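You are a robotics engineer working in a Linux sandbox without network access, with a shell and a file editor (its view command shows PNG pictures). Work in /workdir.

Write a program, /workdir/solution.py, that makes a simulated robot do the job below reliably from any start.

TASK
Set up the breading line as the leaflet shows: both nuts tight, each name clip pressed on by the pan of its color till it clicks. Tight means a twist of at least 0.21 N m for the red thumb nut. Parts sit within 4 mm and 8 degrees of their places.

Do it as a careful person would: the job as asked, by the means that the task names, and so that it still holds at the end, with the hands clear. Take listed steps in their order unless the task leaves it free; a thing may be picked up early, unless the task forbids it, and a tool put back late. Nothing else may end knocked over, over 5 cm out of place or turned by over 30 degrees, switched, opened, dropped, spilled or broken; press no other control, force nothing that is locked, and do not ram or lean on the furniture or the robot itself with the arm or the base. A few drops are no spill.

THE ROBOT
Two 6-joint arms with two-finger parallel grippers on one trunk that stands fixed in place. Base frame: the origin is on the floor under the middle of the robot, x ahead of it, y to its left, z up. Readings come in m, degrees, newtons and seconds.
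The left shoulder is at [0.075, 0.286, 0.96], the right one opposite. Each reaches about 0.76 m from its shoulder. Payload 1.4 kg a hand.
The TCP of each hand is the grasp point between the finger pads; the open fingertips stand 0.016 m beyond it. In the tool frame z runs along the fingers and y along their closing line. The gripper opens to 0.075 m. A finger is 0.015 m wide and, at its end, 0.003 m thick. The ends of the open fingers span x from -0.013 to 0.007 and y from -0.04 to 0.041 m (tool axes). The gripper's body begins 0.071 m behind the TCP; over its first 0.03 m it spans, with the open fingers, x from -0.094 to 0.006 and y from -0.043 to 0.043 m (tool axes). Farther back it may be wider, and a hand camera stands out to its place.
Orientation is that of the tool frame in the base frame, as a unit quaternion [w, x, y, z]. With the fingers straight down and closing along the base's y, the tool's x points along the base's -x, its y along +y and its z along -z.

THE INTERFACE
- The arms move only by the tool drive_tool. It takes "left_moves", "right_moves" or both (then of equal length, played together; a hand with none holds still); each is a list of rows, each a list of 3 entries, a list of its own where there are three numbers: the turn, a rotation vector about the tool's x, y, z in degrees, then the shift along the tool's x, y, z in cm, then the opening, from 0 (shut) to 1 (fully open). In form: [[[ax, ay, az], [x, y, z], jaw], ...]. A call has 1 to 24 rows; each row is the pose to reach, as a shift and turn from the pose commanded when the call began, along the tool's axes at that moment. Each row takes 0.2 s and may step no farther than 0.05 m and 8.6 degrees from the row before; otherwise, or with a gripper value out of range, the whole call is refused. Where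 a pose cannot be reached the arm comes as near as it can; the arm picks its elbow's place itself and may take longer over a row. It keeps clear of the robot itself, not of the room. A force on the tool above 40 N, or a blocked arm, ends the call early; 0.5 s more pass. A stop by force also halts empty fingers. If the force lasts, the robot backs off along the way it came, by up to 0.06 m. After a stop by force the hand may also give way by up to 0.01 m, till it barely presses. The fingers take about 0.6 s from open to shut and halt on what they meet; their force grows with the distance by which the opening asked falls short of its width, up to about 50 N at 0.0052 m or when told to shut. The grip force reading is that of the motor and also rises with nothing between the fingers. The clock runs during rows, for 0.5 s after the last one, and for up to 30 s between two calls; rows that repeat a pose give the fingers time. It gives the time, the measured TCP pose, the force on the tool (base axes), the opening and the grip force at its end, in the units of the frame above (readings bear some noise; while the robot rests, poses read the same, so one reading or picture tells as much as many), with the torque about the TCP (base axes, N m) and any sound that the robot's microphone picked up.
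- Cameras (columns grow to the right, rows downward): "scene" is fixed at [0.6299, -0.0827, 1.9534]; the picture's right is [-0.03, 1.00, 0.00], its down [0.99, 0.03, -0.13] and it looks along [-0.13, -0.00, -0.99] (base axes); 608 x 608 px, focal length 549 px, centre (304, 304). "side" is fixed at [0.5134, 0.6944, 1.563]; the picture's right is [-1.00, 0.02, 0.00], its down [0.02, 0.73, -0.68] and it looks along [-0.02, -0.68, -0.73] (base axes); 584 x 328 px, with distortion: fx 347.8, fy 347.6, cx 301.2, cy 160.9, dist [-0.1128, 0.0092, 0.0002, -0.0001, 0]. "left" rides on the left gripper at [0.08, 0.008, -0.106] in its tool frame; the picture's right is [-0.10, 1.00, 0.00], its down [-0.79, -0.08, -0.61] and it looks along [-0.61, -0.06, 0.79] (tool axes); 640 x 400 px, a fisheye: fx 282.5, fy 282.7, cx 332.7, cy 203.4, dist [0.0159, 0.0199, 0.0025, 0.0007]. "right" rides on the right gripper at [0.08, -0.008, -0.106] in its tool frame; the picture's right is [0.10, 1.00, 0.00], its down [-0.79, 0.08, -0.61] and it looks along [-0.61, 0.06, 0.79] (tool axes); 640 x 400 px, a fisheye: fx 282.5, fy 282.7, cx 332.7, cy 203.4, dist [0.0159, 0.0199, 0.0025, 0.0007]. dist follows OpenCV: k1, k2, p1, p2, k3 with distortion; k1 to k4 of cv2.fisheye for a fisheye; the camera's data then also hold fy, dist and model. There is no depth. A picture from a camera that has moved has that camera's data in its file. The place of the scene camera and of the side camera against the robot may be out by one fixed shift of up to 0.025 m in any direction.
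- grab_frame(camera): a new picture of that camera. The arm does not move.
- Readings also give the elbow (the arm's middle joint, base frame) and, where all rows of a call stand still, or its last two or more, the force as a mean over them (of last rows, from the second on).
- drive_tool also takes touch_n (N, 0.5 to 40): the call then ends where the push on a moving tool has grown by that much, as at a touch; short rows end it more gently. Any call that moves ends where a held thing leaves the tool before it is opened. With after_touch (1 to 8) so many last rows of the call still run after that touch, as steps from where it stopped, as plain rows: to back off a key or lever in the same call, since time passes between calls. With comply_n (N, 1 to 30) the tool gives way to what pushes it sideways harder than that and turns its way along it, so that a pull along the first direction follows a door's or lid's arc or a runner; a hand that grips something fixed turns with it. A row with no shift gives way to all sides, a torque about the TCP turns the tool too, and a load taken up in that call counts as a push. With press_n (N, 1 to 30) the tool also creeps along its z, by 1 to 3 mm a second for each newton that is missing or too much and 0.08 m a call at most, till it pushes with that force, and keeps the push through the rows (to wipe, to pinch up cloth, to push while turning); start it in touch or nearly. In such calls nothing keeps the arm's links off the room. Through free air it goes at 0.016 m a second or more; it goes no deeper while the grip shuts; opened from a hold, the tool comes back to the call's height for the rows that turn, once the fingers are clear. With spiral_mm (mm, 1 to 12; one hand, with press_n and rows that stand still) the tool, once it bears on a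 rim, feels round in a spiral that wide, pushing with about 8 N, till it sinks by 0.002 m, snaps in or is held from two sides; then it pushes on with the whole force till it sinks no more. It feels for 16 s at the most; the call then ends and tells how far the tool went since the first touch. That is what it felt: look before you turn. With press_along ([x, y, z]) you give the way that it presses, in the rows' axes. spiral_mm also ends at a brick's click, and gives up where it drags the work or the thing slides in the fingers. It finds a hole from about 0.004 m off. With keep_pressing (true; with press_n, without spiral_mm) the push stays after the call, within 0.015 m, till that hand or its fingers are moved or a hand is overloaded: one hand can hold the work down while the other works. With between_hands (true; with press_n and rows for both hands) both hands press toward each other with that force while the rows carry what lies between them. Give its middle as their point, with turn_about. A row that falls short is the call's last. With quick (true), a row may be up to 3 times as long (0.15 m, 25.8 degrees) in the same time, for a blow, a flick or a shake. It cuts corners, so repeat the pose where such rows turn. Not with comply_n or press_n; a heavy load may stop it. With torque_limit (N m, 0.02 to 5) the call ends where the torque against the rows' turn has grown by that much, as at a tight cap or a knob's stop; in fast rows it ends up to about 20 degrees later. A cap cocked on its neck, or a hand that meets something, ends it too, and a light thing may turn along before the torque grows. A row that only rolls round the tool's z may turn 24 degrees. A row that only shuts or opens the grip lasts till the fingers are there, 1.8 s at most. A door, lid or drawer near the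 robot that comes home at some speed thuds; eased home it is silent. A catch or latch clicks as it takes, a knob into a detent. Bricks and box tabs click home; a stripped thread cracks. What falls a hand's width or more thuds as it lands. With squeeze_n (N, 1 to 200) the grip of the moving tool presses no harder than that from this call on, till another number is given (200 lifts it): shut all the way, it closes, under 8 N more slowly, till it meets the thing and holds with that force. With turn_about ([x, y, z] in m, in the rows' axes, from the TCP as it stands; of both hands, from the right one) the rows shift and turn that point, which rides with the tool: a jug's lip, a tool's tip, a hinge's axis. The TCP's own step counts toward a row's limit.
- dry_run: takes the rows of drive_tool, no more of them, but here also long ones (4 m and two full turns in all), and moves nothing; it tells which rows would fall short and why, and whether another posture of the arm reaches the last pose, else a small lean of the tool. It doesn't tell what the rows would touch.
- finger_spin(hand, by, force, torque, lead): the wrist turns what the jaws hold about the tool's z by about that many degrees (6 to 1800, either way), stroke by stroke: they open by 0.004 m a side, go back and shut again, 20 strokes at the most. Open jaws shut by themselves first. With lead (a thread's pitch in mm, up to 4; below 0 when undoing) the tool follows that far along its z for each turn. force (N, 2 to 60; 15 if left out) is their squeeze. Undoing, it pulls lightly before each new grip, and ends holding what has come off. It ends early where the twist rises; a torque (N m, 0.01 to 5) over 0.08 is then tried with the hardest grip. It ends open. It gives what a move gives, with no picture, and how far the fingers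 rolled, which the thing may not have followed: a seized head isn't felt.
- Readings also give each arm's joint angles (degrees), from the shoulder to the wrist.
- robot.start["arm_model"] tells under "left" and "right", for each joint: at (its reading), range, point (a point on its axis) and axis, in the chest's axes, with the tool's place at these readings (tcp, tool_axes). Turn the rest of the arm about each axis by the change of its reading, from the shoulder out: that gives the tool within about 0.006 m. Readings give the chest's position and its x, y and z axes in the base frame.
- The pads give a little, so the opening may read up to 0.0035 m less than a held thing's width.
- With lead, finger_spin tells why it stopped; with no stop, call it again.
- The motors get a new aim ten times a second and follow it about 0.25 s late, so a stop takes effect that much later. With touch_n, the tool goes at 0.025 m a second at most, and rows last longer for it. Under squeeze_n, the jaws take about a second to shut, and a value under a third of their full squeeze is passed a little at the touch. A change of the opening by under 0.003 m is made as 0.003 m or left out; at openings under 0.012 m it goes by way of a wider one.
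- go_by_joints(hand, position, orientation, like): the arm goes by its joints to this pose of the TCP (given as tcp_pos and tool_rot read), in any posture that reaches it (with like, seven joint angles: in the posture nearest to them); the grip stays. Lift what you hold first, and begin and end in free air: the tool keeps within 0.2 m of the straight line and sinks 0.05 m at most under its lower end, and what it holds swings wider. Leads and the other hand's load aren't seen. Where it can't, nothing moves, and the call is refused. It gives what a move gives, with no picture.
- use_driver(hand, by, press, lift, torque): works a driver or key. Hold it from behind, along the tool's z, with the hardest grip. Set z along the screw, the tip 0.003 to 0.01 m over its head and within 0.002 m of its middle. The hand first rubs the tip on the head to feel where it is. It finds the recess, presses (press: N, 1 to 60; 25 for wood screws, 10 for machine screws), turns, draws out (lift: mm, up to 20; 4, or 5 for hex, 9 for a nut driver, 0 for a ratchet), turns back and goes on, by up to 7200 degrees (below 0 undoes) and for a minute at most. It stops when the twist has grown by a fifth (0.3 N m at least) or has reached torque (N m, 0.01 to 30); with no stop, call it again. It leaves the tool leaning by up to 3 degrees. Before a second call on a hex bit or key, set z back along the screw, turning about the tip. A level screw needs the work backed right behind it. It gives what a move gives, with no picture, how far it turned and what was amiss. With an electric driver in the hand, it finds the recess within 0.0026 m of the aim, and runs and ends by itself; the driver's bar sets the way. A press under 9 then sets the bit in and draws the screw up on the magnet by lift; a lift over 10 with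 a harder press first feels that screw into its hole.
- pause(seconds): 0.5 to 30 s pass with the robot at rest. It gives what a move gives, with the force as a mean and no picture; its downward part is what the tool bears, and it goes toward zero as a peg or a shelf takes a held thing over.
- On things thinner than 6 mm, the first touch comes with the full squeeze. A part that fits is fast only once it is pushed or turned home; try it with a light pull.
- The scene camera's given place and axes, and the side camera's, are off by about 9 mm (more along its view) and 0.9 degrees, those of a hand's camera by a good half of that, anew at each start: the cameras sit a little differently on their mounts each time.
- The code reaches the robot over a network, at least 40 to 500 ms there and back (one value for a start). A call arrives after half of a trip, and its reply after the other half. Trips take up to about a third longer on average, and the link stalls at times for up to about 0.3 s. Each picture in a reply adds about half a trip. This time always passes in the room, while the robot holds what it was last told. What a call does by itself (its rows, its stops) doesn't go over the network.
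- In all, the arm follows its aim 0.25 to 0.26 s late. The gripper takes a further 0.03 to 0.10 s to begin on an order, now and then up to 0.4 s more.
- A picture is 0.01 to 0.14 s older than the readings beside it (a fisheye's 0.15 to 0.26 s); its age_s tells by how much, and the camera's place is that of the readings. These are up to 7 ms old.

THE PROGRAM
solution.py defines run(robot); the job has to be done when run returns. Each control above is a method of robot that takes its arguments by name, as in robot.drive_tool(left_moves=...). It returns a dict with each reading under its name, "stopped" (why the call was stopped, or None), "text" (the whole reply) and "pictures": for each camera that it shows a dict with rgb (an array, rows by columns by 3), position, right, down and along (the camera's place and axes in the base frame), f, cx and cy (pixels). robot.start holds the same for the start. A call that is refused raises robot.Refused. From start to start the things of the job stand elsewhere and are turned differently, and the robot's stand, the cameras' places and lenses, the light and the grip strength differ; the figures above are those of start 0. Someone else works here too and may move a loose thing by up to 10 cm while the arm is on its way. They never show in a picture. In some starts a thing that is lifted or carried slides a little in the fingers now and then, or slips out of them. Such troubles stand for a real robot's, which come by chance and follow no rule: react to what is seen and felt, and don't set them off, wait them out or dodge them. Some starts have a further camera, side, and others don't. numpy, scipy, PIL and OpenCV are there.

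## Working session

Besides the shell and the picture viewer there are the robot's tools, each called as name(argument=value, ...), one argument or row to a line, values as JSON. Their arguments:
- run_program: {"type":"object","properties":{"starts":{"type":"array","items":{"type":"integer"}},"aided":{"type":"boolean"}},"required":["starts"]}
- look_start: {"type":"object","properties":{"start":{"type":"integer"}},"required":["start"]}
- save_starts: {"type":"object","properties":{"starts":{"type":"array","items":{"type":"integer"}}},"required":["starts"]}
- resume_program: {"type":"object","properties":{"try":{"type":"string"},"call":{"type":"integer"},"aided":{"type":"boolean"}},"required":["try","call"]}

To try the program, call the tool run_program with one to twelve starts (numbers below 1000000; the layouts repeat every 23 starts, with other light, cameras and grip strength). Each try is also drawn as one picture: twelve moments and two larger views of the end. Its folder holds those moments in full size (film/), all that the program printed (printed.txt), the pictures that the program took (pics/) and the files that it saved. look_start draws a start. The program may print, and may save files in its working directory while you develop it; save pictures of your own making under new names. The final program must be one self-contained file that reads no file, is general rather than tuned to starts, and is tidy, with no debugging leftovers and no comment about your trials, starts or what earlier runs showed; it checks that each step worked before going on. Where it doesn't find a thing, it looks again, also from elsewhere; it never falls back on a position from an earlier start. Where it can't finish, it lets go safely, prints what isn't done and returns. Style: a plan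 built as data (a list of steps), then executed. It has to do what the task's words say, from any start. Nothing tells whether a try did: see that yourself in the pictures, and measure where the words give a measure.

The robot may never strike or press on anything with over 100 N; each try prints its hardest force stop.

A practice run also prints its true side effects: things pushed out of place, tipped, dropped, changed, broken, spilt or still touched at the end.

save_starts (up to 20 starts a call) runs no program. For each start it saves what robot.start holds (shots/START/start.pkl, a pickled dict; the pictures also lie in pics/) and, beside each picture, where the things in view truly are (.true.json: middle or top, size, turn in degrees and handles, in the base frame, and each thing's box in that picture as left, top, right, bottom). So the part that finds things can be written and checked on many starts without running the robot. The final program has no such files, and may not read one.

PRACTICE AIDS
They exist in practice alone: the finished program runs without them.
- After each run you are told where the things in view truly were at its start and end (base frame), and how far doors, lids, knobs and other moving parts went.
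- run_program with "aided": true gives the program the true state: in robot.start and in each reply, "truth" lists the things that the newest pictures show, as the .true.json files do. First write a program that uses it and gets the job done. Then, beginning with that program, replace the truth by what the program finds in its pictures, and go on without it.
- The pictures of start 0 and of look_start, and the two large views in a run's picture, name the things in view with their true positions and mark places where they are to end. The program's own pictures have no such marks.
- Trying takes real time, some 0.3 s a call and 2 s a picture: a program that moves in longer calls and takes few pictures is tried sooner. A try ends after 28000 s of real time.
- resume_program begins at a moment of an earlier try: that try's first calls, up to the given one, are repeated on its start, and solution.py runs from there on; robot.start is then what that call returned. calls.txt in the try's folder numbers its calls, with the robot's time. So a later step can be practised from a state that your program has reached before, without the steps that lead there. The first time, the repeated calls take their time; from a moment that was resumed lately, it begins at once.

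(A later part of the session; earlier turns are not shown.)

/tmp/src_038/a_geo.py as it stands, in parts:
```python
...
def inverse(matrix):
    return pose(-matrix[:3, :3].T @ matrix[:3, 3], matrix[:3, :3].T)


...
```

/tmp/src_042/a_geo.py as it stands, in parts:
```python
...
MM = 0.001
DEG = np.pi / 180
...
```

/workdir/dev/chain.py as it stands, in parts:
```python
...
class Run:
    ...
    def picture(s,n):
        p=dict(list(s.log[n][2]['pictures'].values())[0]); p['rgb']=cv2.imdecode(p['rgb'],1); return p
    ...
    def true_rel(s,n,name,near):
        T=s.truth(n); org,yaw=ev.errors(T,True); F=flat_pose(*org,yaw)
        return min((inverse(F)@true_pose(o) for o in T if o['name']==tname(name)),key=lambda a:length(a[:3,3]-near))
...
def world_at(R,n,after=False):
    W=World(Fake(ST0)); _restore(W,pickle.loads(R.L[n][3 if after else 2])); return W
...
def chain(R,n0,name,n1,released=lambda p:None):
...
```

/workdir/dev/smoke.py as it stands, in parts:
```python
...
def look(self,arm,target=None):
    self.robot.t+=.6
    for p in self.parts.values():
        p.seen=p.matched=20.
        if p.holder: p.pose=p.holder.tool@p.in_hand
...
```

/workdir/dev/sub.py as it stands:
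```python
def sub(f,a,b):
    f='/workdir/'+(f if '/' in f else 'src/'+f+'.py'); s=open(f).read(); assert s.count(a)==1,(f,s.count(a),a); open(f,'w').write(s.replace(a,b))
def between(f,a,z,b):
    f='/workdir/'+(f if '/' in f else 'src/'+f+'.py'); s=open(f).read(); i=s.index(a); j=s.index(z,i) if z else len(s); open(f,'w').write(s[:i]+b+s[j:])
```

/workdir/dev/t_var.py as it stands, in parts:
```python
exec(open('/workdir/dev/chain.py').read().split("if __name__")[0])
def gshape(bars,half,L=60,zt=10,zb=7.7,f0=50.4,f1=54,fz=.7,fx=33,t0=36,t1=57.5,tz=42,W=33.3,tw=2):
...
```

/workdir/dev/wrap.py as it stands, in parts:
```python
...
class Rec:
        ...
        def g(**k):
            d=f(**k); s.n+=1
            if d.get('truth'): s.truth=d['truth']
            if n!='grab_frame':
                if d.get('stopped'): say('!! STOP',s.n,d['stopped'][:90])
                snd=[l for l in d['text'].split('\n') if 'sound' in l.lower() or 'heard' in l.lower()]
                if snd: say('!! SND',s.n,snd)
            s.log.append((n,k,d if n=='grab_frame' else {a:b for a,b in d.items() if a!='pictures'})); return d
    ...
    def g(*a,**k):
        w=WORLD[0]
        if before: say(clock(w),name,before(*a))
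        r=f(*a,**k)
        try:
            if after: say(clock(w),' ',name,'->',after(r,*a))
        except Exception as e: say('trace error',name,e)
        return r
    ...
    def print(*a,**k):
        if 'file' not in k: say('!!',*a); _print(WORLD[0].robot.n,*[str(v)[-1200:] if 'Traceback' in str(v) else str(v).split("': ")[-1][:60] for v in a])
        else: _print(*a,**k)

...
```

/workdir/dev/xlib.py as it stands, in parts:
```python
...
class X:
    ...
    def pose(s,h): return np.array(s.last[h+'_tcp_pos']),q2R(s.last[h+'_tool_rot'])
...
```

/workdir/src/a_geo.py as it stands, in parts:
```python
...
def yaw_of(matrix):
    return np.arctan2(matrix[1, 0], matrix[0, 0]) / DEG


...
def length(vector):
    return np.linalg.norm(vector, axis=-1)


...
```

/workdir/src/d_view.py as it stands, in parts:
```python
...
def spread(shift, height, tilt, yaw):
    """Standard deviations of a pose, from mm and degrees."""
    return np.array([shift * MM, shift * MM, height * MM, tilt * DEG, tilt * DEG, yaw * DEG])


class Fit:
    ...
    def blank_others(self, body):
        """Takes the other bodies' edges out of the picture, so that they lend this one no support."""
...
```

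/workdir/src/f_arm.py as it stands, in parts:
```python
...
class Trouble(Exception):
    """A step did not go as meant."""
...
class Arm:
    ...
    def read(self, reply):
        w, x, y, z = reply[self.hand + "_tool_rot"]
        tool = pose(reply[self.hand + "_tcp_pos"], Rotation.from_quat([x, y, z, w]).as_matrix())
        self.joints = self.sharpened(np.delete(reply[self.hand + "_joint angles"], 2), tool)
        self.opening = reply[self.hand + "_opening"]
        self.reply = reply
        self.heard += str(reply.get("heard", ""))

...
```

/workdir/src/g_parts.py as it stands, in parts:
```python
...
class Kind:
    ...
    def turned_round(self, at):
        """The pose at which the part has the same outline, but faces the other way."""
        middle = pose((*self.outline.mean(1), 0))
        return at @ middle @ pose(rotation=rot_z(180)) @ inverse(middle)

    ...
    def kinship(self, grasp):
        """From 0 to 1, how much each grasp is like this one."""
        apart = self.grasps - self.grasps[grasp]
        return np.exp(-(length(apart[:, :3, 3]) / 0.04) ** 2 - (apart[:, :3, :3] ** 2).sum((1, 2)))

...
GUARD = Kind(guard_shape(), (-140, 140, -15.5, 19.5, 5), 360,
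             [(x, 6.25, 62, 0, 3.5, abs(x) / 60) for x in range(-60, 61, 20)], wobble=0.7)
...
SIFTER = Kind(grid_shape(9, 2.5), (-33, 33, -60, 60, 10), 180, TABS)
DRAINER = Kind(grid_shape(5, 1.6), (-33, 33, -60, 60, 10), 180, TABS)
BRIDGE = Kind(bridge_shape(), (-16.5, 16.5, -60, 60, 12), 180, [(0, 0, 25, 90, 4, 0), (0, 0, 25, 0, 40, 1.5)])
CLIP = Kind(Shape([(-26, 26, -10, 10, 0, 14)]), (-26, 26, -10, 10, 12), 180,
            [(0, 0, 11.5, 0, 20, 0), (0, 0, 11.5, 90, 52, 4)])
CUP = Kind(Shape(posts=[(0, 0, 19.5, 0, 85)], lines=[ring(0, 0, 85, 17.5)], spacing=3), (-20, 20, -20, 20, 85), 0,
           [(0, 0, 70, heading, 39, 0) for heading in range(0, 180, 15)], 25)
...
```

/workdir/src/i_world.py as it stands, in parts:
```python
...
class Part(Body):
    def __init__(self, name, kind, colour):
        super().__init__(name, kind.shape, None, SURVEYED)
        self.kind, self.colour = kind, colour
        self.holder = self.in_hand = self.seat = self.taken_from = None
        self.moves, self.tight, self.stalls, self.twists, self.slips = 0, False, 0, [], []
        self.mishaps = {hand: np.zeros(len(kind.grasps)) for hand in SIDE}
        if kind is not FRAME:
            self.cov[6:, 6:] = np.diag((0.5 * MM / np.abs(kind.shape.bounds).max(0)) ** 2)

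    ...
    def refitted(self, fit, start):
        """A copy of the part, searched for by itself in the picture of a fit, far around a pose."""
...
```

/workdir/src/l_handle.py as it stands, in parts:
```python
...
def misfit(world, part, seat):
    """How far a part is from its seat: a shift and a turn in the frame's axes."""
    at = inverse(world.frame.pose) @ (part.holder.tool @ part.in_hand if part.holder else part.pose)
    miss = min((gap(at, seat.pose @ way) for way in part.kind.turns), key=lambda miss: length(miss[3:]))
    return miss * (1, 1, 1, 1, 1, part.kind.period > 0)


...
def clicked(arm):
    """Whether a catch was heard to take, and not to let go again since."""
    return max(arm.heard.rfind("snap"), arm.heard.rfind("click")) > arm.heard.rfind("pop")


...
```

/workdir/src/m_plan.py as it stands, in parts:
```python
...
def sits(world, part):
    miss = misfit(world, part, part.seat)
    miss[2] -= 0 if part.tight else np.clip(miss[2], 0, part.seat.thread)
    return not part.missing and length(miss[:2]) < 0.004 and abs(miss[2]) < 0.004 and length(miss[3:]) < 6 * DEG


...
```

```bash
cd /workdir && cat src/m_plan.py dev/wrap.py dev/full.py dev/short.py dev/mk.py dev/smoke.py
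```

```text
# ---------------------------------------------------------------- the plan

class Seat:
    """Where one of some alike parts belongs, in mm from the frame's foot.
    entry: how far over its place the part meets its seat. releases: how far over it the part may be let go.
    play: how far aside it still goes in. doubt: how well pictures show it there, along the frame's axes.
    leans: by how many degrees it may be tipped as it goes on.
    thread: how far over its place it comes to rest before it is screwed down."""

    def __init__(self, names, place, entry, releases, play=3, doubt=(3, 3, 10), leans=(0,), room=RELEASE_ROOM, thread=0):
        self.names, self.pose, self.entry, self.thread = names, pose(np.multiply(place, MM)), entry * MM, thread * MM
        self.kind, self.room = next(kind for name, kind, _ in PARTS if name in names), room
        self.play, self.doubt, self.snug = play * MM, np.multiply(doubt, MM), play < 3
        self.settling = spread(2, 2, 1.5, 2.5) if self.snug or self.kind is CUP else spread(2, 0.1, 0.2, 2.5)
        self.tolerance = spread(*((0.9, 1.5) if self.snug else (1.5, 2.5)), 2, 0.6 if self.kind is GUARD else 1.5)
        ways = [(raised(self.pose, height * MM) @ pose(rotation=rot_x(lean)), (lean / 7) ** 2 + (height - releases[0]) / 5)
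                for height in releases for lean in leans]
        self.goals, self.prices = map(np.array, zip(*ways))
        self.steepness = (np.maximum(self.kind.pitches - 28 - max(leans) / 2.5, 0) / 6) ** 2


def wake(world):
    """Has each arm learn where its camera and its hand truly are, and finds the parts."""
    for arm in world.arms:
        side = SIDE[arm.hand]
        arm.resync()
        arm.swing(arm.joints_for(hand_pose((0.45, 0.32 * side, 1.12), -5 * side, 72))[0])
        arm.mount, _ = arm.find_mount()
        arm.swing(PARKED)
    world.survey()
    for arm in world.arms:
        side = SIDE[arm.hand]
        for x, y, z, heading, pitch in ((0.38, 0.3, 0.99, 0, 0), (0.42, 0.1, 0.96, -80, 10)):
            arm.swing(arm.joints_for(hand_pose((x, y * side, z), heading * side, pitch))[0])
            world.look(arm, world.frame)
        arm.swing(PARKED)
    return True


def look_down_on(world, point, height, target):
    """Takes the handier camera to a height over a point, and looks for a part."""
    views = np.array([hand_pose(point + (ahead, 0, height), heading, pitch) for pitch in (0, 10, 20, 35)
                      for ahead in (-0.05, -0.08, -0.02, -0.12) for heading in (0, -20, 20)])
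    costs = np.array([reach_cost(arm, views) for arm in world.arms]) + np.arange(len(views)) / 4
    way = best_way(world, costs[..., None])
    park(world, [arm for arm in world.arms if arm is not way.arm])
    way.arm.jaw = FULL_OPENING
    travel(world, way.arm, views[way.grasp])
    return world.look(way.arm, target)


def check_guard(world):
    """Looks at the guard from close above, to tell which way it faces and where along its length it lies."""
    guard = world.parts["guard"]
    fit = look_down_on(world, guard.pose[:3, 3], 0.17, guard)
    fit.blank_others(guard)
    starts = [at @ pose(EX * shift * MM) for at in (guard.pose, GUARD.turned_round(guard.pose)) for shift in range(-60, 61, 15)]
    guard.adopt(max((guard.refitted(fit, start) for start in starts), key=lambda trial: trial.matched))
    guard.confirm(in_view=True)
    return True


def put_back(world, arm):
    """Stands the part in hand where it came from, or else near there."""
    part = arm.load
    spots, _, costs = free_spots(world, part, None)
    costs += np.minimum(reach_cost(arm, spots[:, None] @ part.kind.turns @ inverse(part.in_hand)).min(1), 100)
    best = costs.argsort()[:30]
    set_down(world, arm, np.vstack([[part.taken_from], spots[best]]), np.r_[0, costs[best]])


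def recover(world):
    """Puts down what is held, takes the hands away and finds everything anew."""
    for arm in world.arms:
        if arm.load and arm.opening > 0.001:
            try:
                put_back(world, arm)
            except Trouble as trouble:
                print(trouble)
        arm.bias, arm.band = DROOP, FRICTION
        if part := arm.load:
            arm.load = part.holder = part.carrier = None
            part.pose = flat_pose(*part.pose[:2, 3], yaw_of(part.pose))
        if np.abs(arm.joints - PARKED).max() > 10:
            arm.relax()
            if arm.opening > 0.001:
                arm.grip(max(arm.jaw, arm.opening + 0.008))
            rise(world, arm, 0.02)
    park(world, world.arms)
    world.survey_again()


def move(world, part, way, seat=None):
    """Takes a part to its seat, or to the way's spot. A grasp that has gone wrong is less liked from then on."""
    part.taken_from = part.pose
    try:
        pick(world, part, way)
        if way.spot is None:
            insert(world, way.arm, seat)
        else:
            set_down(world, way.arm, way.spot[None], np.zeros(1))
            part.moves += 1
    except Trouble:
        part.mishaps[way.arm.hand] += part.kind.kinship(way.grasp)
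        raise


def bring_frame(world):
    """Takes one step toward having the frame within easy reach. Tells whether it is there."""
    fixed = []
    while tow := choose_tow(world, fixed):
        if not tow.blockers:
            tow_frame(world, tow)
            return False
        for part in tow.blockers:
            seats = [seat_costs(world, seat, tow.frames[-1]) for seat in SEATS if part.name in seat.names]
            way = way_by_spot(world, part, pick_costs(world, part), np.min(seats, 0), tow)
            if not np.isfinite(way.cost):
                fixed.append(part)
                break
            move(world, part, way)
        else:
            return False
    return True


def sits(world, part):
    miss = misfit(world, part, part.seat)
    miss[2] -= 0 if part.tight else np.clip(miss[2], 0, part.seat.thread)
    return not part.missing and length(miss[:2]) < 0.004 and abs(miss[2]) < 0.004 and length(miss[3:]) < 6 * DEG


def fit_parts(world, seats):
    """Takes one step toward having a part on each of the seats. Tells whether they all have one."""
    empty = [seat for seat in seats if not any(part.seat is seat for part in world.parts.values())]
    if any(seat.kind is GUARD for seat in empty):
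        check_guard(world)
    options = [(way_to_seat(world, world.parts[name], seat), world.parts[name], seat)
               for seat in empty for name in seat.names if not world.parts[name].seat]
    if not options:
        return True
    way, part, seat = min(options, key=lambda option: option[0].cost + hindrance(world, option[2], empty))
    if not np.isfinite(way.cost):
        raise Trouble(f"the {part.name} cannot be reached")
    move(world, part, way, seat)
    if part.seat and not sits(world, part):
        part.seat = None
        raise Trouble(f"the {part.name} does not sit right")
    return False


def tighten_nuts(world):
    """Takes one step toward having both nuts tight. Tells whether they are."""
    slack = [part for part in world.seated() if part.kind is NUT and not part.tight]
    if slack:
        screw_down(world, slack[0])
    return not slack


def inspect(world):
    """Looks over the line from above, and takes the hands away. A part that has left its seat is fitted anew."""
    doubtful = world.seated()
    for x in (-0.09, 0.13, 0.02):
        if doubtful:
            look_down_on(world, apply(world.frame.pose, (x, 0, 0)), 0.17, world.frame)
            doubtful = [part for part in doubtful if part.seen < IN_VIEW or not sits(world, part)]
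    for part in doubtful:
        part.seat = part.seat if part.seen < IN_VIEW else None
    park(world, world.arms)
    return all(part.seat for part in doubtful)


NUTS, BRIDGES = ("nut 1", "nut 2"), ("bridge 1", "bridge 2")
PREPARATION = [
    ("find the parts", wake),
    ("see which way the splash guard faces", check_guard),
    ("bring the frame within reach", bring_frame),
]
PLAN = PREPARATION + [
    ("set the splash guard on its studs", fit_parts,
     [Seat(["guard"], (0, STUD_Y, DECK), 18, [8], 2, (4, 1.5, 4), range(-24, 25, 4), 0.018)]),
    ("set the thumb nuts on the studs", fit_parts,
     [Seat(NUTS, (x, STUD_Y, 64), 12, [6], 1.3, (1, 1, 0.7), thread=7) for x in (-STUD_X, STUD_X)]),
    ("tighten the thumb nuts", tighten_nuts),
    ("hang the pans in the frame", fit_parts,
     [Seat([name], (x, 0, 11), 47, [11, 17, 23]) for name, x in zip(("white pan", "yellow pan", "orange pan"), WINDOWS)]),
    ("lay the grids in their pans", fit_parts,
     [Seat([name], (x, 0, 15), 45, [1, 8, 15, 22]) for name, x in zip(("sifting grid", "draining grid"), WINDOWS)]),
    ("set the drip bridges over the joints", fit_parts,
     [Seat(BRIDGES, (x, 0, 50), 10, [1]) for x in (-52.5, 52.5)]),
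    ("press the name clips on", fit_parts,
     [Seat([name], (x, RIB_Y, DECK), 5.5, [1], 1.3, (1.2, 1.2, 1))
      for name, x in zip(("starch clip", "egg clip", "crumbs clip"), WINDOWS)]),
    ("stand the fork cup in its hole", fit_parts, [Seat(["cup"], (*CUP_HOLE, FLOOR), 53, [2, 12, 22])]),
    ("check the whole line", inspect),
]
SEATS = tuple(seat for _, _, *lists in PLAN for seats in lists for seat in seats)


def carry_out(world, number):
    """Repeats a step of the plan till it reports its end, and recovers from troubles on the way.
    An earlier step of the assembly that has come undone goes first."""
    troubles = 0
    for _ in range(40):
        try:
            if world.troubled:
                recover(world)
            world.troubled = False
            if troubles > 5:
                break
            if all(step(world, *arguments) for _, step, *arguments in PLAN[min(number, len(PREPARATION)):number + 1]):
                return True
        except (Trouble, world.robot.Refused) as trouble:
            print(f"Trouble in '{PLAN[number][0]}': {trouble}")
            troubles, world.troubled = troubles + 1, True
    return False


def run(robot):
    world = World(robot)
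    for number in range(len(PLAN)):
        if not carry_out(world, number):
            print("Not done:", "; ".join(title for title, *_ in PLAN[number:]))
            return
    print("The breading line is set up.")


import pickle as _pk, time as _t, base64 as _b, zlib as _z, traceback as _tb, os as _os, sys as _sys
class Rec:
    def __init__(s,robot): s.r=robot; s.start=robot.start; s.Refused=robot.Refused; s.log=[]; s.n=globals().get('CALL0',0); s.truth=None
    def __getattr__(s,n):
        f=getattr(s.r,n)
        def g(**k):
            d=f(**k); s.n+=1
            if d.get('truth'): s.truth=d['truth']
            if n!='grab_frame':
                if d.get('stopped'): say('!! STOP',s.n,d['stopped'][:90])
                snd=[l for l in d['text'].split('\n') if 'sound' in l.lower() or 'heard' in l.lower()]
                if snd: say('!! SND',s.n,snd)
            s.log.append((n,k,d if n=='grab_frame' else {a:b for a,b in d.items() if a!='pictures'})); return d
        return g
    def note(s,*a): s.log.append(('note',a,None))
    def save(s):
        for n,k,d in s.log:
            if n=='grab_frame':
                for p in d['pictures'].values(): p['rgb']=cv2.imencode('.jpg',p['rgb'],[1,96,cv2.IMWRITE_JPEG_SAMPLING_FACTOR,cv2.IMWRITE_JPEG_SAMPLING_FACTOR_444])[1]
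        _pk.dump((s.start,s.log),open('log.pkl','wb'))
np.set_printoptions(suppress=True,precision=1,linewidth=200)
def g6(v): return np.r_[v[:3]/MM,v[3:]/DEG]
def ori(yaw=0,pitch=0): return rot_z(yaw)@rot_y(-pitch)@FINGERS_DOWN
def _draw(fit,sc=2):
    im=cv2.resize((255*(fit.view.rgb/255.)**.8).astype('u1'),None,fx=sc,fy=sc,interpolation=cv2.INTER_CUBIC)
    if len(fit.owner)>=10:
        for p,m in zip(fit.linearise(fit.state)[0],fit.match):
            cv2.circle(im,tuple(int(v) for v in ((p+.5)*sc-.5)*8),5,(0,255,0) if m>0.3 else (255,0,255),-1,cv2.LINE_AA,3)
    return im[::-1,::-1,::-1].copy() if fit.view.fisheye else im[...,::-1]
def _state(world):
    return dict(parts={n:{k:(v.hand if k=='holder' and v else SEATS.index(v) if k=='seat' and v else v) for k,v in vars(p).items() if k not in('shape','kind')} for n,p in world.parts.items()},
        arms={a.hand:{k:(v.name if k=='load' and v else v) for k,v in vars(a).items() if k not in('robot','reply')} for a in world.arms},
        world={k:v for k,v in vars(world).items() if k not in('robot','parts','frame','arms')})
def _restore(world,st):
    arms={a.hand:a for a in world.arms}; vars(world).update(st['world'])
    if 'table' in st: world.table=np.array([[.3,-.5],[.8,.5]])
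    for n,d in st['parts'].items():
        p=world.parts[n]; vars(p).update(d); p.holder=arms.get(p.holder); p.seat=None if p.seat is None else SEATS[p.seat]
        if p.cov.shape==(6,6): p.cov=block_diag(p.cov,np.zeros((3,3)))
    for h,d in st['arms'].items():
        a=arms[h]; vars(a).update(d); a.load=world.parts.get(a.load)
        if globals().get('RESET'): a.band=FRICTION
STATES={}; LOOKS=[]; VERBOSE=False; FOCUS=[None]
def mark(world,name):
    STATES[name]=(world.robot.n,_pk.dumps(_state(world))); print('MARK',name,world.robot.n,flush=True)
_look=World.look
def _look2(self,arm,*a,**k):
    before=_pk.dumps(_state(self)); fit=_look(self,arm,*a,**k); n=self.robot.n
    LOOKS.append((n,arm.hand,before,_pk.dumps(_state(self))))
    _os.makedirs('fit',exist_ok=True); cv2.imwrite(f'fit/{n:04d}.jpg',_draw(fit),[1,75])
    if True:
        f=arm.load or FOCUS[0]
        say('             look',n,g6(gap(fit.camera,fit.starts[0])),'frame %.2f/%d'%(self.frame.agreement,self.frame.seen),f and '%s %.2f/%d'%(f.name,f.agreement,f.seen))
    return fit
World.look=_look2
def guarded(robot,body):
    robot=Rec(robot)
    if 'RESUME' in globals():
        pic=dict(rgb=np.zeros((8,8,3),'u1'),right=EX,down=EY,along=EZ,position=EX,f=1,cx=0,cy=0); robot.start=dict(robot.start,pictures=dict(left=pic,right=pic))
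        for h in SIDE:
            for k,v in(('_tool_rot',[1,0,0,0]),('_tcp_pos',[.3,0,1]),('_opening',0)): robot.start.setdefault(h+k,v)
    world=WORLD[0]=World(robot)
    if 'RESUME' in globals(): _restore(world,_pk.loads(_z.decompress(_b.b64decode(RESUME))))
    try: body(world)
    except Exception: print(_tb.format_exc()[-1200:])
    robot.save(); _pk.dump((STATES,LOOKS),open('states.pkl','wb'))
_follow=Arm.follow
def _follow2(self,path,*a,**k):
    q,b,w=self.joints,self.bias,self.band
    try: _follow(self,path,*a,**k)
    finally: self.robot.note('follow',self.hand,self.robot.n,q,np.array(path)[-1],self.joints,b,w,k.get('free',True))
Arm.follow=_follow2
LOGF=open('trace.txt','w') if 'open' in dir(__builtins__) or True else None
def say(*a): print(*a,file=LOGF,flush=True)
_TN={'frame':'breading frame','white pan':'white breading pan','yellow pan':'yellow breading pan','orange pan':'orange breading pan','guard':'splash guard','bridge':'drip bridge','nut':'red thumb nut','egg clip':'egg name clip','crumbs clip':'crumbs name clip','starch clip':'starch name clip','cup':'fork cup'}
def true_rel(world,part):
    T=world.robot.truth; T=T['things'] if isinstance(T,dict) else T
    if not T: return ''
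    n=part.name.rstrip(' 12'); c=[o for o in T if o['name']==_TN.get(n,n)]; f=[o for o in T if o['name']=='breading frame']
    if not c or not f: return 'unseen'
    o=min(c,key=lambda o:length(np.array(o['centre'][:2])-part.pose[:2,3])); f=f[0]
    F=flat_pose(*f['centre'][:2],f['yaw'])@pose((-0.0275,-0.0015,0))
    if part is world.frame: return 'TRUE %.3f %.3f %.0f'%(*F[:2,3],f['yaw'])
    p=apply(inverse(F),o['centre'])/MM; return 'TRUE(%.0f %.0f z%.0f yaw%.0f tilt%.0f)'%(p[0],p[1],(o['foot_top_z'][0]-TABLE)/MM,wrap(o['yaw']-f['yaw']),o['tilt'])
def clock(world):
    return '%4d %4.0fs'%(world.robot.n,next((d['time_s'] for n,k,d in world.robot.log[::-1] if d and 'time_s' in d),0))
WORLD=[None]
def _trace(name,before=None,after=None):
    f=globals()[name]
    def g(*a,**k):
        w=WORLD[0]
        if before: say(clock(w),name,before(*a))
        r=f(*a,**k)
        try:
            if after: say(clock(w),' ',name,'->',after(r,*a))
        except Exception as e: say('trace error',name,e)
        return r
    globals()[name]=g
def _rel(w,p): 
    at=inverse(w.frame.pose)@p.pose; return '%s (%.1f %.1f z%.1f yaw%.1f tilt%.1f) %.2f/%d %s'%(p.name,*at[:3,3]/MM,yaw_of(at),tilt_of(at),p.agreement,p.seen,true_rel(w,p))
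def _gn(kind,g): return 'p%d h%d'%(PITCHES[g%14],g//28)
def _mv(w,p,way,seat=None):
    FOCUS[0]=p; mark(w,'m%d'%w.robot.n,True)
    return '%s %s %s t%d cost %.1f %s'%(p.name,way.arm.hand,_gn(p.kind,way.grasp),TWISTS[way.twist],way.cost,'seat' if way.spot is None else 'spot %.2f %.2f %.2f'%tuple(way.spot[:3,3]))
def _tw(w,t):
    FOCUS[0]=w.frame; mark(w,'m%d'%w.robot.n,True)
    return '%s %s from %.3f %.3f %.0f to %.3f %.3f %.0f'%(t.arm.hand,_gn(FRAME,t.grasp),*w.frame.pose[:2,3],yaw_of(w.frame.pose),*t.frames[-1][:2,3],yaw_of(t.frames[-1]))
def mark(world,name,quiet=False):
    STATES[name]=(world.robot.n,_pk.dumps(_state(world)))
if 'move' in globals():
    _trace('move',_mv); _trace('tow_frame',_tw,lambda r,w,t:'%.3f %.3f %.1f %.2f %s'%(*w.frame.pose[:2,3],yaw_of(w.frame.pose),w.frame.agreement,true_rel(w,w.frame)))
    _trace('pick',None,lambda r,w,p,way:'open %.1f off %s %.2f/%d'%(way.arm.opening/MM,g6(gap(inverse(p.in_hand),p.kind.grasps[way.grasp])),p.agreement,p.seen))
    _trace('close_in',None,lambda r,w,a,*k:_rel(w,a.load)); _trace('held_fast',None,lambda r,w,a,s:'%s %s'%(r,_rel(w,a.load))); _trace('check_guard',None,lambda r,w:_rel(w,w.parts['guard'])); _trace('look_down_on',None,lambda r,w,*k:' '.join('%s:%.2f/%d:%.0f,%.0f,%.0f'%(p.name[:2],p.agreement,p.seen,length(misfit(w,p,p.seat)[:2])/MM,misfit(w,p,p.seat)[2]/MM,length(misfit(w,p,p.seat)[3:])/DEG) for p in w.seated())); _trace('let_go',lambda w,a,*k:_rel(w,a.load),lambda r,w,*k:_rel(w,FOCUS[0]))
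    _trace('screw_down',lambda w,n:(FOCUS.__setitem__(0,n),mark(w,'m%d'%w.robot.n),n.name)[2],lambda r,w,n:_rel(w,n)); _trace('recover',lambda w:'',lambda r,w:' '.join('%.2f'%p.mark for p in w.loose()))
    _trace('press_home',None,lambda r,a:'%s %s'%(r,a.reply[a.hand+'_ft_force'])); _trace('next_offset',None,lambda r,w,a,s,m:'%s after %s %s'%(r/MM,np.array(m[-1])/MM,true_rel(w,a.load)))
    _print=print
    def print(*a,**k):
        if 'file' not in k: say('!!',*a); _print(WORLD[0].robot.n,*[str(v)[-1200:] if 'Traceback' in str(v) else str(v).split("': ")[-1][:60] for v in a])
        else: _print(*a,**k)

_bear=Arm.bear
def _bear2(self,path,force=(0,0,0),pace=GENTLE,**k):
    _bear(self,path,force,pace,**k)
    if pace is STEADY: say(clock(WORLD[0]),'stroke',self.hand,'T',self.reply[self.hand+'_torque'][2],'o%.1f'%(self.opening/MM),true_rel(WORLD[0],FOCUS[0]))
Arm.bear=_bear2
def body(world):
    first=0 if 'RESUME' not in globals() else 3 if world.seated() else 2
    for k in range(len(PLAN))[first:globals().get('LAST',99)]:
        if not carry_out(world,k): print('NOT DONE',PLAN[k][0]); break
    say(clock(world),'end')
def run(robot): guarded(robot,body)
def screw_down(world,nut):
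    say(clock(world),'skip screw',_rel(world,nut)); nut.tight=True
_sits=sits
def sits(world,part):
    t,part.tight=part.tight,False; r=_sits(world,part); part.tight=t; return r
# usage: mk.py script [try mark]
import sys,glob,pickle,base64,zlib
src=''.join(open(f).read() for f in sorted(glob.glob('/workdir/src/*.py')))
extra=''
if len(sys.argv)>2:
    d=glob.glob(f'/workdir/runs/{sys.argv[2]}*')[0]; S,L=pickle.load(open(d+'/states.pkl','rb')); n,st=S[sys.argv[3]] if not sys.argv[3].isdigit() else [(l[0],l[3]) for l in L if l[0]==int(sys.argv[3])][0]
    extra=f"CALL0={n}\nRESUME={base64.b64encode(zlib.compress(st))!r}\n"; print('resume',d.split('/')[-1],'call',n)
open('/workdir/solution.py','w').write(src+'\n'+extra+open('/workdir/dev/wrap.py').read()+open(sys.argv[1]).read())
compile(open('/workdir/solution.py').read(),'s','exec')
exec(open('/workdir/dev/offline.py').read())
class Sim:
    class Refused(Exception): pass
    def __init__(s,n):
        s.start=load(n); s.q={h:np.delete(s.start[h+'_joint angles'],2) for h in SIDE}; s.T={h:forward(h,s.q[h]) for h in SIDE}; s.o={h:.075 for h in SIDE}; s.t=0; s.width=0.02; s.n=0; s.tq=0
    def reply(s):
        d=dict(stopped=None,text='',heard='snap',time_s=s.t); s.n+=1
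        for h in SIDE:
            T=forward(h,s.q[h]); x,y,z,w=Rotation.from_matrix(T[:3,:3]).as_quat()
            d.update({h+'_tool_rot':[w,x,y,z],h+'_tcp_pos':T[:3,3],h+'_joint angles':np.insert(s.q[h],2,0),h+'_opening':s.o[h],h+'_torque':[0,0,s.tq],h+'_ft_force':[0,0,0]})
        return d
    def go_by_joints(s,**k): return s.reply()
    def drive_tool(s,**k):
        for h in SIDE:
            if h+'_moves' in k:
                r=k[h+'_moves']; T0=s.T[h]; b=FRICTION*np.random.uniform(.85,1.15,6)
                for row in r:
                    s.T[h]=T0@pose(np.array(row[1])/100,turn(np.array(row[0])*DEG)); c=backward(h,s.T[h])[0]-DROOP; w=b+LOADED_FRICTION*SHOULDER*np.sin(c.clip(0)*DEG); s.q[h]=np.clip(s.q[h],c-w,c+w)
                s.o[h]=r[-1][2]*.075 or s.width; s.t+=len(r)*.2+.8
        return s.reply()
def look(self,arm,target=None):
    self.robot.t+=.6
    for p in self.parts.values():
        p.seen=p.matched=20.
        if p.holder: p.pose=p.holder.tool@p.in_hand
World.look=look; Part.refitted=lambda s,*a:s; World.survey_again=lambda s:None
_s=shut_on
def shut_on(arm,part,width,*k): arm.robot.width=width; arm.robot.tq=0.6*(len(part.twists)>28); _s(arm,part,width,*k)
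held_fast=lambda *a:True
_mv=move
def move(w,p,way,seat=None): print('  ',p.name,way.arm.hand,'%.0f'%way.cost,way.spot is None,end=';'); _mv(w,p,way,seat)
_tf=tow_frame
def tow_frame(w,t): _tf(w,t); print('tow',t.frames[-1][:2,3],w.frame.pose[:2,3])
for s in map(int,sys.argv[1:]):
    W0=truth_world(s); R=Sim(s); W=World(R); W.leaflet=W0.leaflet
    for n,p in W.parts.items(): p.pose=W0.parts[n].pose
    W.outline_table(); t0=time.time()
    for k in range(1,len(PLAN)): print(PLAN[k][0],carry_out(W,k),round(R.t),R.n,round(time.time()-t0))
```

```bash
cd /workdir && export OMP_NUM_THREADS=1 OPENBLAS_NUM_THREADS=1 && cat dev/ev.py && python dev/ev.py 042 && cat dev/t_face.py dev/chain.py dev/offline.py
```

```text
# ev.py run : final true errors of the parts, from aided logs
import pickle,sys,glob,numpy as np
NOM={'breading frame':[(27.5,1.5,778)],'splash guard':[(0,100,835)],'red thumb nut':[(-110,98,812),(110,98,812)],'white breading pan':[(-105,0,776)],'yellow breading pan':[(0,0,776)],'orange breading pan':[(105,0,776)],
'sifting grid':[(-105,0,776)],'draining grid':[(0,0,776)],'drip bridge':[(-52.5,0,805),(52.5,0,805)],'starch name clip':[(-105,-98,805)],'egg name clip':[(0,-98,805)],'crumbs name clip':[(105,-98,805)],'fork cup':[(187.5,30,788)]}
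def R(a): a=np.radians(a); return np.array([[np.cos(a),-np.sin(a)],[np.sin(a),np.cos(a)]])
def errors(T,frame=False):
    f=[o for o in T if o['name']=='breading frame'][0]; yaw=f['yaw']; org=np.array(f['centre'][:2])*1000-R(yaw)@(27.5,1.5)
    def rows():
        out=[]
        for o in T:
            if o['name'] not in NOM: continue
            p=np.r_[(np.array(o['centre'][:2])*1000-org)@R(yaw),o['centre'][2]*1000]; n=min(NOM[o['name']],key=lambda n:np.linalg.norm(p-n)); out.append((o,np.array(n,float),p-n))
        return out
    for _ in range(2):
        A=[];b=[]
        for o,n,e in rows():
            if any(k in o['name'] for k in('frame','nut','clip')) and np.abs(e).max()<4: A+=[[1,0,-n[1]],[0,1,n[0]]]; b+=list(e[:2])
        A+=[[0,0,50]]; b+=[0]
        x=np.linalg.lstsq(np.array(A,float),np.array(b),rcond=None)[0]; org=org+R(yaw)@x[:2]; yaw+=np.degrees(x[2])
    if frame: return org/1000,yaw
    return [(o['name'],e,0 if 'nut' in o['name'] or 'cup' in o['name'] else (o['yaw']-yaw+(180 if 'guard' in o['name'] else 90))%(360 if 'guard' in o['name'] else 180)-(180 if 'guard' in o['name'] else 90),o['tilt']) for o,n,e in rows()]
def line(T):
    E=errors(T); return '%2d '%len(E)+' '.join('%s%s(%.0f,%.0f,%.0f|%.0f,%d)'%('**' if np.linalg.norm(e)>3.5 or np.hypot(y,t)>7 else '',n.split()[0][:3]+n.split()[-1][:1],*e,y,t) for n,e,y,t in E if np.linalg.norm(e)>1.9 or np.hypot(y,t)>2.9)
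if __name__=='__main__':
  for d in sorted(glob.glob(f'/workdir/runs/{sys.argv[1]}_start*')):
    st,log=pickle.load(open(d+'/log.pkl','rb')); last={}
    for n,k,r in log:
        if r and r.get('truth'):
            by={}
            for o in r['truth']: by.setdefault(o['name'],[]).append(o)
            last.update({a:b for a,b in by.items() if len(b)>=len(last.get(a,[]))})
    print(d.split('start')[1],line(sum(last.values(),[]))[:330])
117 15 **drag(-2,3,0|-0,0) drib(1,3,0|-0,0)
120 15 **sifg(4,-2,0|-0,0) drib(1,-2,0|1,0)
121 15 drib(-1,-2,0|-0,0)
123 15 **whip(-29,5,43|45,18) **yelp(-394,249,-11|-49,0) **sifg(479,343,-15|-12,0) **drag(322,144,-15|-78,0) **drib(322,-11,-50|-28,0) **drib(402,135,-50|-1,0) **forc(79,203,-6|0,0) **stac(406,141,-58|-28,0) **eggc(-219,10,-58|2,0) **cruc(342,35,-58|61,0)
124 15 **drag(-0,4,0|-0,0) drib(1,2,0|-0,0) drib(-1,2,0|-0,0)
126 15 drag(-1,-2,0|0,0) drib(-2,2,0|0,0)
127 15 **sifg(3,4,0|0,0) drib(-1,3,0|0,0)
128 15 sifg(-1,2,0|0,0) drib(-1,-3,0|0,0)
130 15 **whip(-164,-162,-11|88,0) **yelp(-296,8,-11|-44,0) **orap(-397,-298,-11|-84,0) **sifg(459,48,-15|-9,0) **drag(460,-162,-15|-15,0) **drib(273,-139,-50|-24,0) **drib(299,-311,-50|-74,0) **forc(368,-283,-6|0,0) **splg(52,-381,-58|-2,0) **stac(77,-250,-58|-79,0) **eggc(52,-258,-58|-3,0) **cruc(37,-239,-58|10,0) **redn(-34,-441,-
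131 15 **sifg(1,5,0|0,0) **drag(2,4,0|0,0) drib(-1,2,0|0,0)
133 15 **whip(-181,-112,-11|-89,0) **yelp(-319,90,-11|-33,0) **orap(-415,-261,-11|86,0) **sifg(414,82,-15|-90,0) **drag(325,-110,-15|35,0) **drib(509,39,-50|74,0) **drib(292,-235,-50|68,0) **forc(334,-202,-6|0,0) **splg(-32,-288,-58|-177,0) **stac(521,-96,-58|35,0) **eggc(296,-160,-58|-24,0) **cruc(353,38,-58|65,0) **redn(-80,-392,-
134 15 sifg(1,-2,0|0,0) **drag(-2,-4,0|-1,0) drib(2,-2,0|0,0)
import sys,re
exec(open('/workdir/dev/offline.py').read())
for run in sys.argv[1:]:
    run,*ns=run.split(':'); run=run.replace('_','_start'); d=rundir(run); P=pictures(run); S,L=pickle.load(open(d+'/states.pkl','rb'))
    log=[l for l in pickle.load(open(d+'/log.pkl','rb'))[1] if l[0]!='note']; n0=len(open(d+'/calls.txt').read().strip().split('\n'))-len(log)
    ns=[int(n) for n in ns] or [int(l.split()[0]) for l in open(d+'/trace.txt') if 'look_down_on' in l and int(l.split()[0])<40][:1]
    for n in ns:
        h=[l[1] for l in L if l[0]==n][0]; w=state_world(run,n); arm=[a for a in w.arms if a.hand==h][0]; g=w.parts['guard']
        view=View(P[n]); mask_gripper(view,arm.mount,arm.opening); fit=Fit(view,arm.tool@arm.mount,np.zeros((6,6)),list(w.parts.values()))
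        T=log[n-n0-1][2].get('truth'); T=T['things'] if isinstance(T,dict) else T or []
        c=[o for o in T if o['name']=='splash guard'][0]; tp=true_pose(c); t0=time.time(); out=[]
        f=[o for o in T if o['name']=='breading frame']
        if f: tp=w.frame.pose@inverse(flat_pose(*f[0]['centre'][:2],f[0]['yaw'])@pose((-0.0275,-0.0015,0)))@tp
        for at in (g.pose,GUARD.turned_round(g.pose)):
            tr=[g.refitted(fit,at@pose((s*MM,0,0))) for s in range(-60,61,15)]; b=max(tr,key=lambda t:t.matched); e=inverse(tp)@b.pose
            out.append('%.0f/%.0f (%.1f %.1f yaw%.0f)'%(b.matched,b.seen,*e[:2,3]/MM,yaw_of(e)))
        e=inverse(tp)@g.pose
        print(run,n,'now %.0f/%.0f (%.1f %.1f yaw%.0f)'%(g.matched,g.seen,*e[:2,3]/MM,yaw_of(e)),'|',' | '.join(out),'%.1fs'%(time.time()-t0))
exec(open('/workdir/dev/offline.py').read())
import ev,re
class Run:
    def __init__(s,t):
        s.t=t; d=rundir(t); s.S,L=pickle.load(open(d+'/states.pkl','rb')); s.L={l[0]:l for l in L}; s.trace=open(d+'/trace.txt').read().split('\n')
        st,log=pickle.load(open(d+'/log.pkl','rb')); log=[l for l in log if l[0]!='note']; n0=len(open(d+'/calls.txt').read().strip().split('\n'))-len(log)
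        s.log={n0+1+k:l for k,l in enumerate(log)}
    def picture(s,n):
        p=dict(list(s.log[n][2]['pictures'].values())[0]); p['rgb']=cv2.imdecode(p['rgb'],1); return p
    def truth(s,n):
        last={}
        for k in range(max(min(s.log),n-60),n+1):
            by={}
            for o in (s.log[k][2].get('truth') or []): by.setdefault(o['name'],[]).append(o)
            last.update({a:b for a,b in by.items() if len(b)>=len(last.get(a,[])) or k==n})
        return sum(last.values(),[])
    def true_rel(s,n,name,near):
        T=s.truth(n); org,yaw=ev.errors(T,True); F=flat_pose(*org,yaw)
        return min((inverse(F)@true_pose(o) for o in T if o['name']==tname(name)),key=lambda a:length(a[:3,3]-near))
    def moves(s,pat):
        cur=None
        for l in s.trace:
            m=re.match(r' *(\d+) +\d+s move (.*) (left|right) (p\S+ h\d+ t\S+) cost \S+ (\w+)',l)
            if m: cur=(int(m[1]),m[2],m[4]) if re.search(pat,m[2]) and m[5]=='seat' and m[4].endswith('t0') else None; ci=None
            elif cur and 'close_in ->' in l: ci=ci or int(l.split()[0])
            elif cur and '!!' in l: cur=None
            elif cur and 'let_go ->' in l: yield cur+(ci,int(l.split()[0])); cur=None
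W0=[None]
def world_at(R,n,after=False):
    W=World(Fake(ST0)); _restore(W,pickle.loads(R.L[n][3 if after else 2])); return W
ST0=load(0)
def chain(R,n0,name,n1,released=lambda p:None):
    mine=prev=None; out={}
    for n in sorted(k for k in R.L if n0<k<=n1):
        W=world_at(R,n); p=W.parts[name]; arm=[a for a in W.arms if a.hand==R.L[n][1]][0]; target=None
        if mine is None:
            f=Part(name,p.kind,p.colour); p.cov,p.stretch=f.cov,f.stretch; p.doubt(SURVEYED); target=p
        elif p.holder and not mine.holder:
            T=prev@inverse(p.in_hand); g=min(p.kind.grasps,key=lambda g:np.abs(g-inverse(p.in_hand)).sum()); off=gap(inverse(mine.pose@g)@T,np.eye(4))
            p.in_hand=inverse(g@nudge(np.eye(4),off*(1,0,1,0,1,0))); p.pose=arm.tool@p.in_hand; p.cov,p.stretch=mine.cov,mine.stretch; p.loosen(.6,2); target=p
        elif mine.holder and not p.holder:
            p.cov,p.stretch=mine.cov,mine.stretch; p.pose[2,3]=(W.frame.pose@p.seat.pose)[2,3]+p.seat.thread; p.doubt(spread(2,2,1.5,2.5)); released(p); target=p
        else: p.pose,p.cov,p.stretch,p.in_hand=mine.pose,mine.cov,mine.stretch,mine.in_hand
        W.robot.next={'pictures':{arm.hand:R.picture(n)}}; fit=W.look(arm,target); mine=p; prev=pickle.loads(R.L[n][3])['parts'][name]['pose']
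        at=inverse(W.frame.pose)@p.pose; out[n]=((at[:3,3]-R.true_rel(n,name,at[:3,3])[:3,3])/MM,p.agreement,fit)
    return out
RUNS=['042_start%d'%s for s in(117,120,121,124,126,127,128,131,134)]
def report(pat,runs=RUNS,verbose=True,**k):
    A=[]
    for t in runs:
        R=Run(t)
        for n0,name,g,ci,n1 in R.moves(pat):
            o=chain(R,n0,name,n1,**k); ks=sorted(o); e=[o[ci][0],o[ks[-2]][0],o[n1][0]]; A.append(e)
            if verbose: print(t[-3:],n0,name[:4],g,*['(%4.1f %4.1f %4.1f)'%tuple(v) for v in e],'%.2f %.2f'%(o[ci][1],o[n1][1]),flush=True)
    print('med',np.median(np.array(A)[...,2],0).round(1),'rms',*np.sqrt((np.array(A)**2).mean(0)).round(1),'top',*np.sort(length(np.array(A)[...,:2]),0)[-3:].T.round(1),flush=True)
if __name__=='__main__': report(sys.argv[1])
exec(open('/workdir/dev/env.py').read())
LEAF=pickle.load(open('/workdir/leaf.pkl','rb'))
def truth_world(s):
    st=load(s); R=Fake(st); W=World(R); th=truth(s)
    for p in W.parts.values():
        o=[o for o in th if o['name']==tname(p.name)][0]; th.remove(o); p.pose=true_pose(o)
    W.leaflet=LEAF[s%23]
    return W
def _restore(world,st):
    arms={a.hand:a for a in world.arms}; vars(world).update(st['world'])
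    for n,d in st['parts'].items():
        p=world.parts[n]; vars(p).update(d); p.holder=arms.get(p.holder); p.seat=None if p.seat is None else SEATS[p.seat]
    for h,d in st['arms'].items():
        a=arms[h]; vars(a).update(d); a.load=world.parts.get(a.load)
def rundir(t): return glob.glob(f'/workdir/runs/{t}*')[0]
def state_world(t,mark):
    d=rundir(t); S,L=pickle.load(open(d+'/states.pkl','rb')); st=pickle.load(open(d+'/log.pkl','rb'))[0]
    W=World(Fake(load(0))); _restore(W,pickle.loads(S[mark][1] if isinstance(mark,str) else [l for l in L if l[0]==abs(mark)][0][3 if mark>0 else 2])); return W
def pictures(t,n0=None):
    d=rundir(t); st,log=pickle.load(open(d+'/log.pkl','rb')); total=len(open(d+'/calls.txt').read().strip().split('\n')); n=total-sum(l[0]!='note' for l in log); P={}
    for name,k,r in log:
        if name=='note': continue
        n+=1
        if name=='grab_frame': P[n]=list(r['pictures'].values())[0]; P[n]['rgb']=cv2.imdecode(P[n]['rgb'],1)
    return P
```

```bash
cd /workdir && export OMP_NUM_THREADS=1 OPENBLAS_NUM_THREADS=1 && cp -r src /tmp/src_ctx12 && cat > /tmp/e.py <<'E'
exec(open('/workdir/dev/sub.py').read())
sub('m_plan','''def sits(world, part):
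    miss = misfit(world, part, part.seat)
    miss[2] -= 0 if part.tight else np.clip(miss[2], 0, part.seat.thread)
    return not part.missing and length(miss[:2]) < 0.004 and abs(miss[2]) < 0.004 and length(miss[3:]) < 6 * DEG
''','''def sits(world, part, within=0.004):
    miss = misfit(world, part, part.seat)
    miss[2] -= 0 if part.tight else np.clip(miss[2], 0, part.seat.thread)
    return not part.missing and length(miss[:2]) < within and abs(miss[2]) < 0.004 and length(miss[3:]) < 6 * DEG
''')
sub('m_plan','''    if part.seat and not sits(world, part):
        part.seat = None
        raise Trouble(f"the {part.name} does not sit right")
    return False
''','''    if part.seat and (not sits(world, part, 0.009 if seat.drifts else 0.004) or part.kind is CLIP and not clicked(way.arm)):
        part.seat = None
        raise Trouble(f"the {part.name} does not sit right")
    if part.seat and seat.drifts and not sits(world, part, min(2.6 + 0.3 * part.touch_ups, 4) * MM):
        part.seat, part.touch_ups = None, part.touch_ups + 1
        part.mishaps[way.arm.hand] += part.kind.kinship(way.grasp) / 3
    return False
''')
sub('m_plan','''        self.settling = spread(2, 2, 1.5, 2.5) if self.snug or self.kind is CUP else spread(2, 0.1, 0.2, 2.5)
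''','''        self.drifts = self.kind in (SIFTER, DRAINER, BRIDGE)
        self.settling = spread(2, 2, 1.5, 2.5) if self.snug or self.kind is CUP else spread(2, 0.1, 0.2, 2.5)
''')
sub('i_world','''        self.moves, self.tight, self.stalls, self.twists, self.slips = 0, False, 0, [], []
''','''        self.moves = self.touch_ups = 0
        self.tight, self.stalls, self.twists, self.slips = False, 0, [], []
''')
E
python /tmp/e.py
cat > dev/t_face.py <<'E'
import sys,re
exec(open('/workdir/dev/chain.py').read().split("if __name__")[0])
for run in sys.argv[1:]:
    R=Run(run.replace('_','_start'))
    ns=[int(l.split()[0]) for l in R.trace if 'check_guard ->' in l]
    for n in ns:
        n=max(k for k in R.L if k<=n); W=world_at(R,n); arm=[a for a in W.arms if a.hand==R.L[n][1]][0]; g=W.parts['guard']
        W.robot.next={'pictures':{arm.hand:R.picture(n)}}; fit=W.look(arm,g); fit.blank_others(g); tp=R.true_rel(n,'guard',np.zeros(3)); out=[]
        for at in (g.pose,GUARD.turned_round(g.pose)):
            tr=[g.refitted(fit,at@pose((s*MM,0,0))) for s in range(-60,61,15)]; b=max(tr,key=lambda t:t.matched); e=inverse(tp)@inverse(W.frame.pose)@b.pose
            out.append('%.0f/%.0f (%.1f %.1f yaw%.0f)'%(b.matched,b.seen,*e[:2,3]/MM,yaw_of(e)))
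        print(run,n,' | '.join(out),flush=True)
E
(python dev/t_face.py 042_134 042_117 042_120 042_121 042_124 042_126 042_127 042_128 042_131 > /tmp/face.txt 2>&1 &) ; python dev/smoke.py 4 2>&1 | tail -15; cat /tmp/face.txt
```

```text
Traceback (most recent call last):
  File "/workdir/dev/smoke.py", line 38, in <module>
    for k in range(1,len(PLAN)): print(PLAN[k][0],carry_out(W,k),round(R.t),R.n,round(time.time()-t0))
                                                  ~~~~~~~~~^^^^^
  File "src/m_plan.py", line 215, in carry_out
    if all(step(world, *arguments) for _, step, *arguments in PLAN[min(number, len(PREPARATION)):number + 1]):
       ~~~^^^^^^^^^^^^^^^^^^^^^^^^^^^^^^^^^^^^^^^^^^^^^^^^^^^^^^^^^^^^^^^^^^^^^^^^^^^^^^^^^^^^^^^^^^^^^^^^^^^
  File "src/m_plan.py", line 215, in <genexpr>
    if all(step(world, *arguments) for _, step, *arguments in PLAN[min(number, len(PREPARATION)):number + 1]):
           ~~~~^^^^^^^^^^^^^^^^^^^
  File "src/m_plan.py", line 57, in check_guard
    fit.blank_others(guard)
    ^^^^^^^^^^^^^^^^
AttributeError: 'NoneType' object has no attribute 'blank_others'
```

```bash
cd /workdir && export OMP_NUM_THREADS=1 OPENBLAS_NUM_THREADS=1 && sed -i 's/        if p.holder: p.pose=p.holder.tool@p.in_hand/&\n    import types; return types.SimpleNamespace(blank_others=lambda b:None)/' dev/smoke.py && python dev/smoke.py 4 2>&1 | tail -15; cat /tmp/face.txt
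```

```text
see which way the splash guard faces True 8 2 0
   draining grid right 6 False;   egg clip left 5 False;   crumbs clip right 5 False;   starch clip left 8 False;   guard left 8 False;tow [0.45 0.03] [0.44 0.02]
bring the frame within reach True 252 83 29
   guard left 3 True;set the splash guard on its studs True 298 98 29
   nut 1 left 1 True;   nut 2 right 2 True;set the thumb nuts on the studs True 396 129 35
tighten the thumb nuts True 1329 400 38
   white pan left 1 True;   orange pan left 1 True;   yellow pan left 12 False;   yellow pan left 1 True;hang the pans in the frame True 1519 461 57
   draining grid right 1 True;   sifting grid right 6 True;lay the grids in their pans True 1621 493 59
   bridge 2 right 0 True;   bridge 1 right 10 False;   bridge 1 right 1 True;set the drip bridges over the joints True 1747 535 67
   crumbs clip right 0 True;   egg clip left 0 True;   starch clip right 1 True;press the name clips on True 1914 589 71
   cup right 0 True;stand the fork cup in its hole True 1953 601 71
check the whole line True 1978 607 71
042_134 176 116/224 (-0.6 -2.7 yaw0) | 57/159 (-0.7 10.3 yaw-180)
042_134 376 52/166 (58.7 6.5 yaw179) | 104/198 (-2.0 -2.8 yaw-0)
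042_134 390 82/204 (-1.1 -0.2 yaw1) | 51/187 (-58.5 3.0 yaw-179)
042_117 243 110/166 (0.7 -1.6 yaw-0) | 67/174 (0.7 11.1 yaw180)
042_120 272 115/196 (-0.2 -2.1 yaw1) | 88/194 (-1.1 2.0 yaw-179)
042_121 242 101/172 (0.3 -2.0 yaw-0) | 67/209 (-0.1 6.9 yaw-178)
042_124 264 108/168 (0.5 -2.6 yaw0) | 66/206 (0.4 10.3 yaw-180)
042_126 283 121/181 (2.3 -2.7 yaw-1) | 72/184 (2.4 10.4 yaw179)
042_127 207 81/178 (-0.1 -3.2 yaw-0) | 46/179 (-0.8 1.3 yaw180)
042_128 231 132/198 (-1.4 -2.1 yaw-0) | 92/218 (-1.1 2.2 yaw180)
042_131 235 135/178 (-0.8 -1.3 yaw-0) | 110/216 (-0.7 2.7 yaw180)
```

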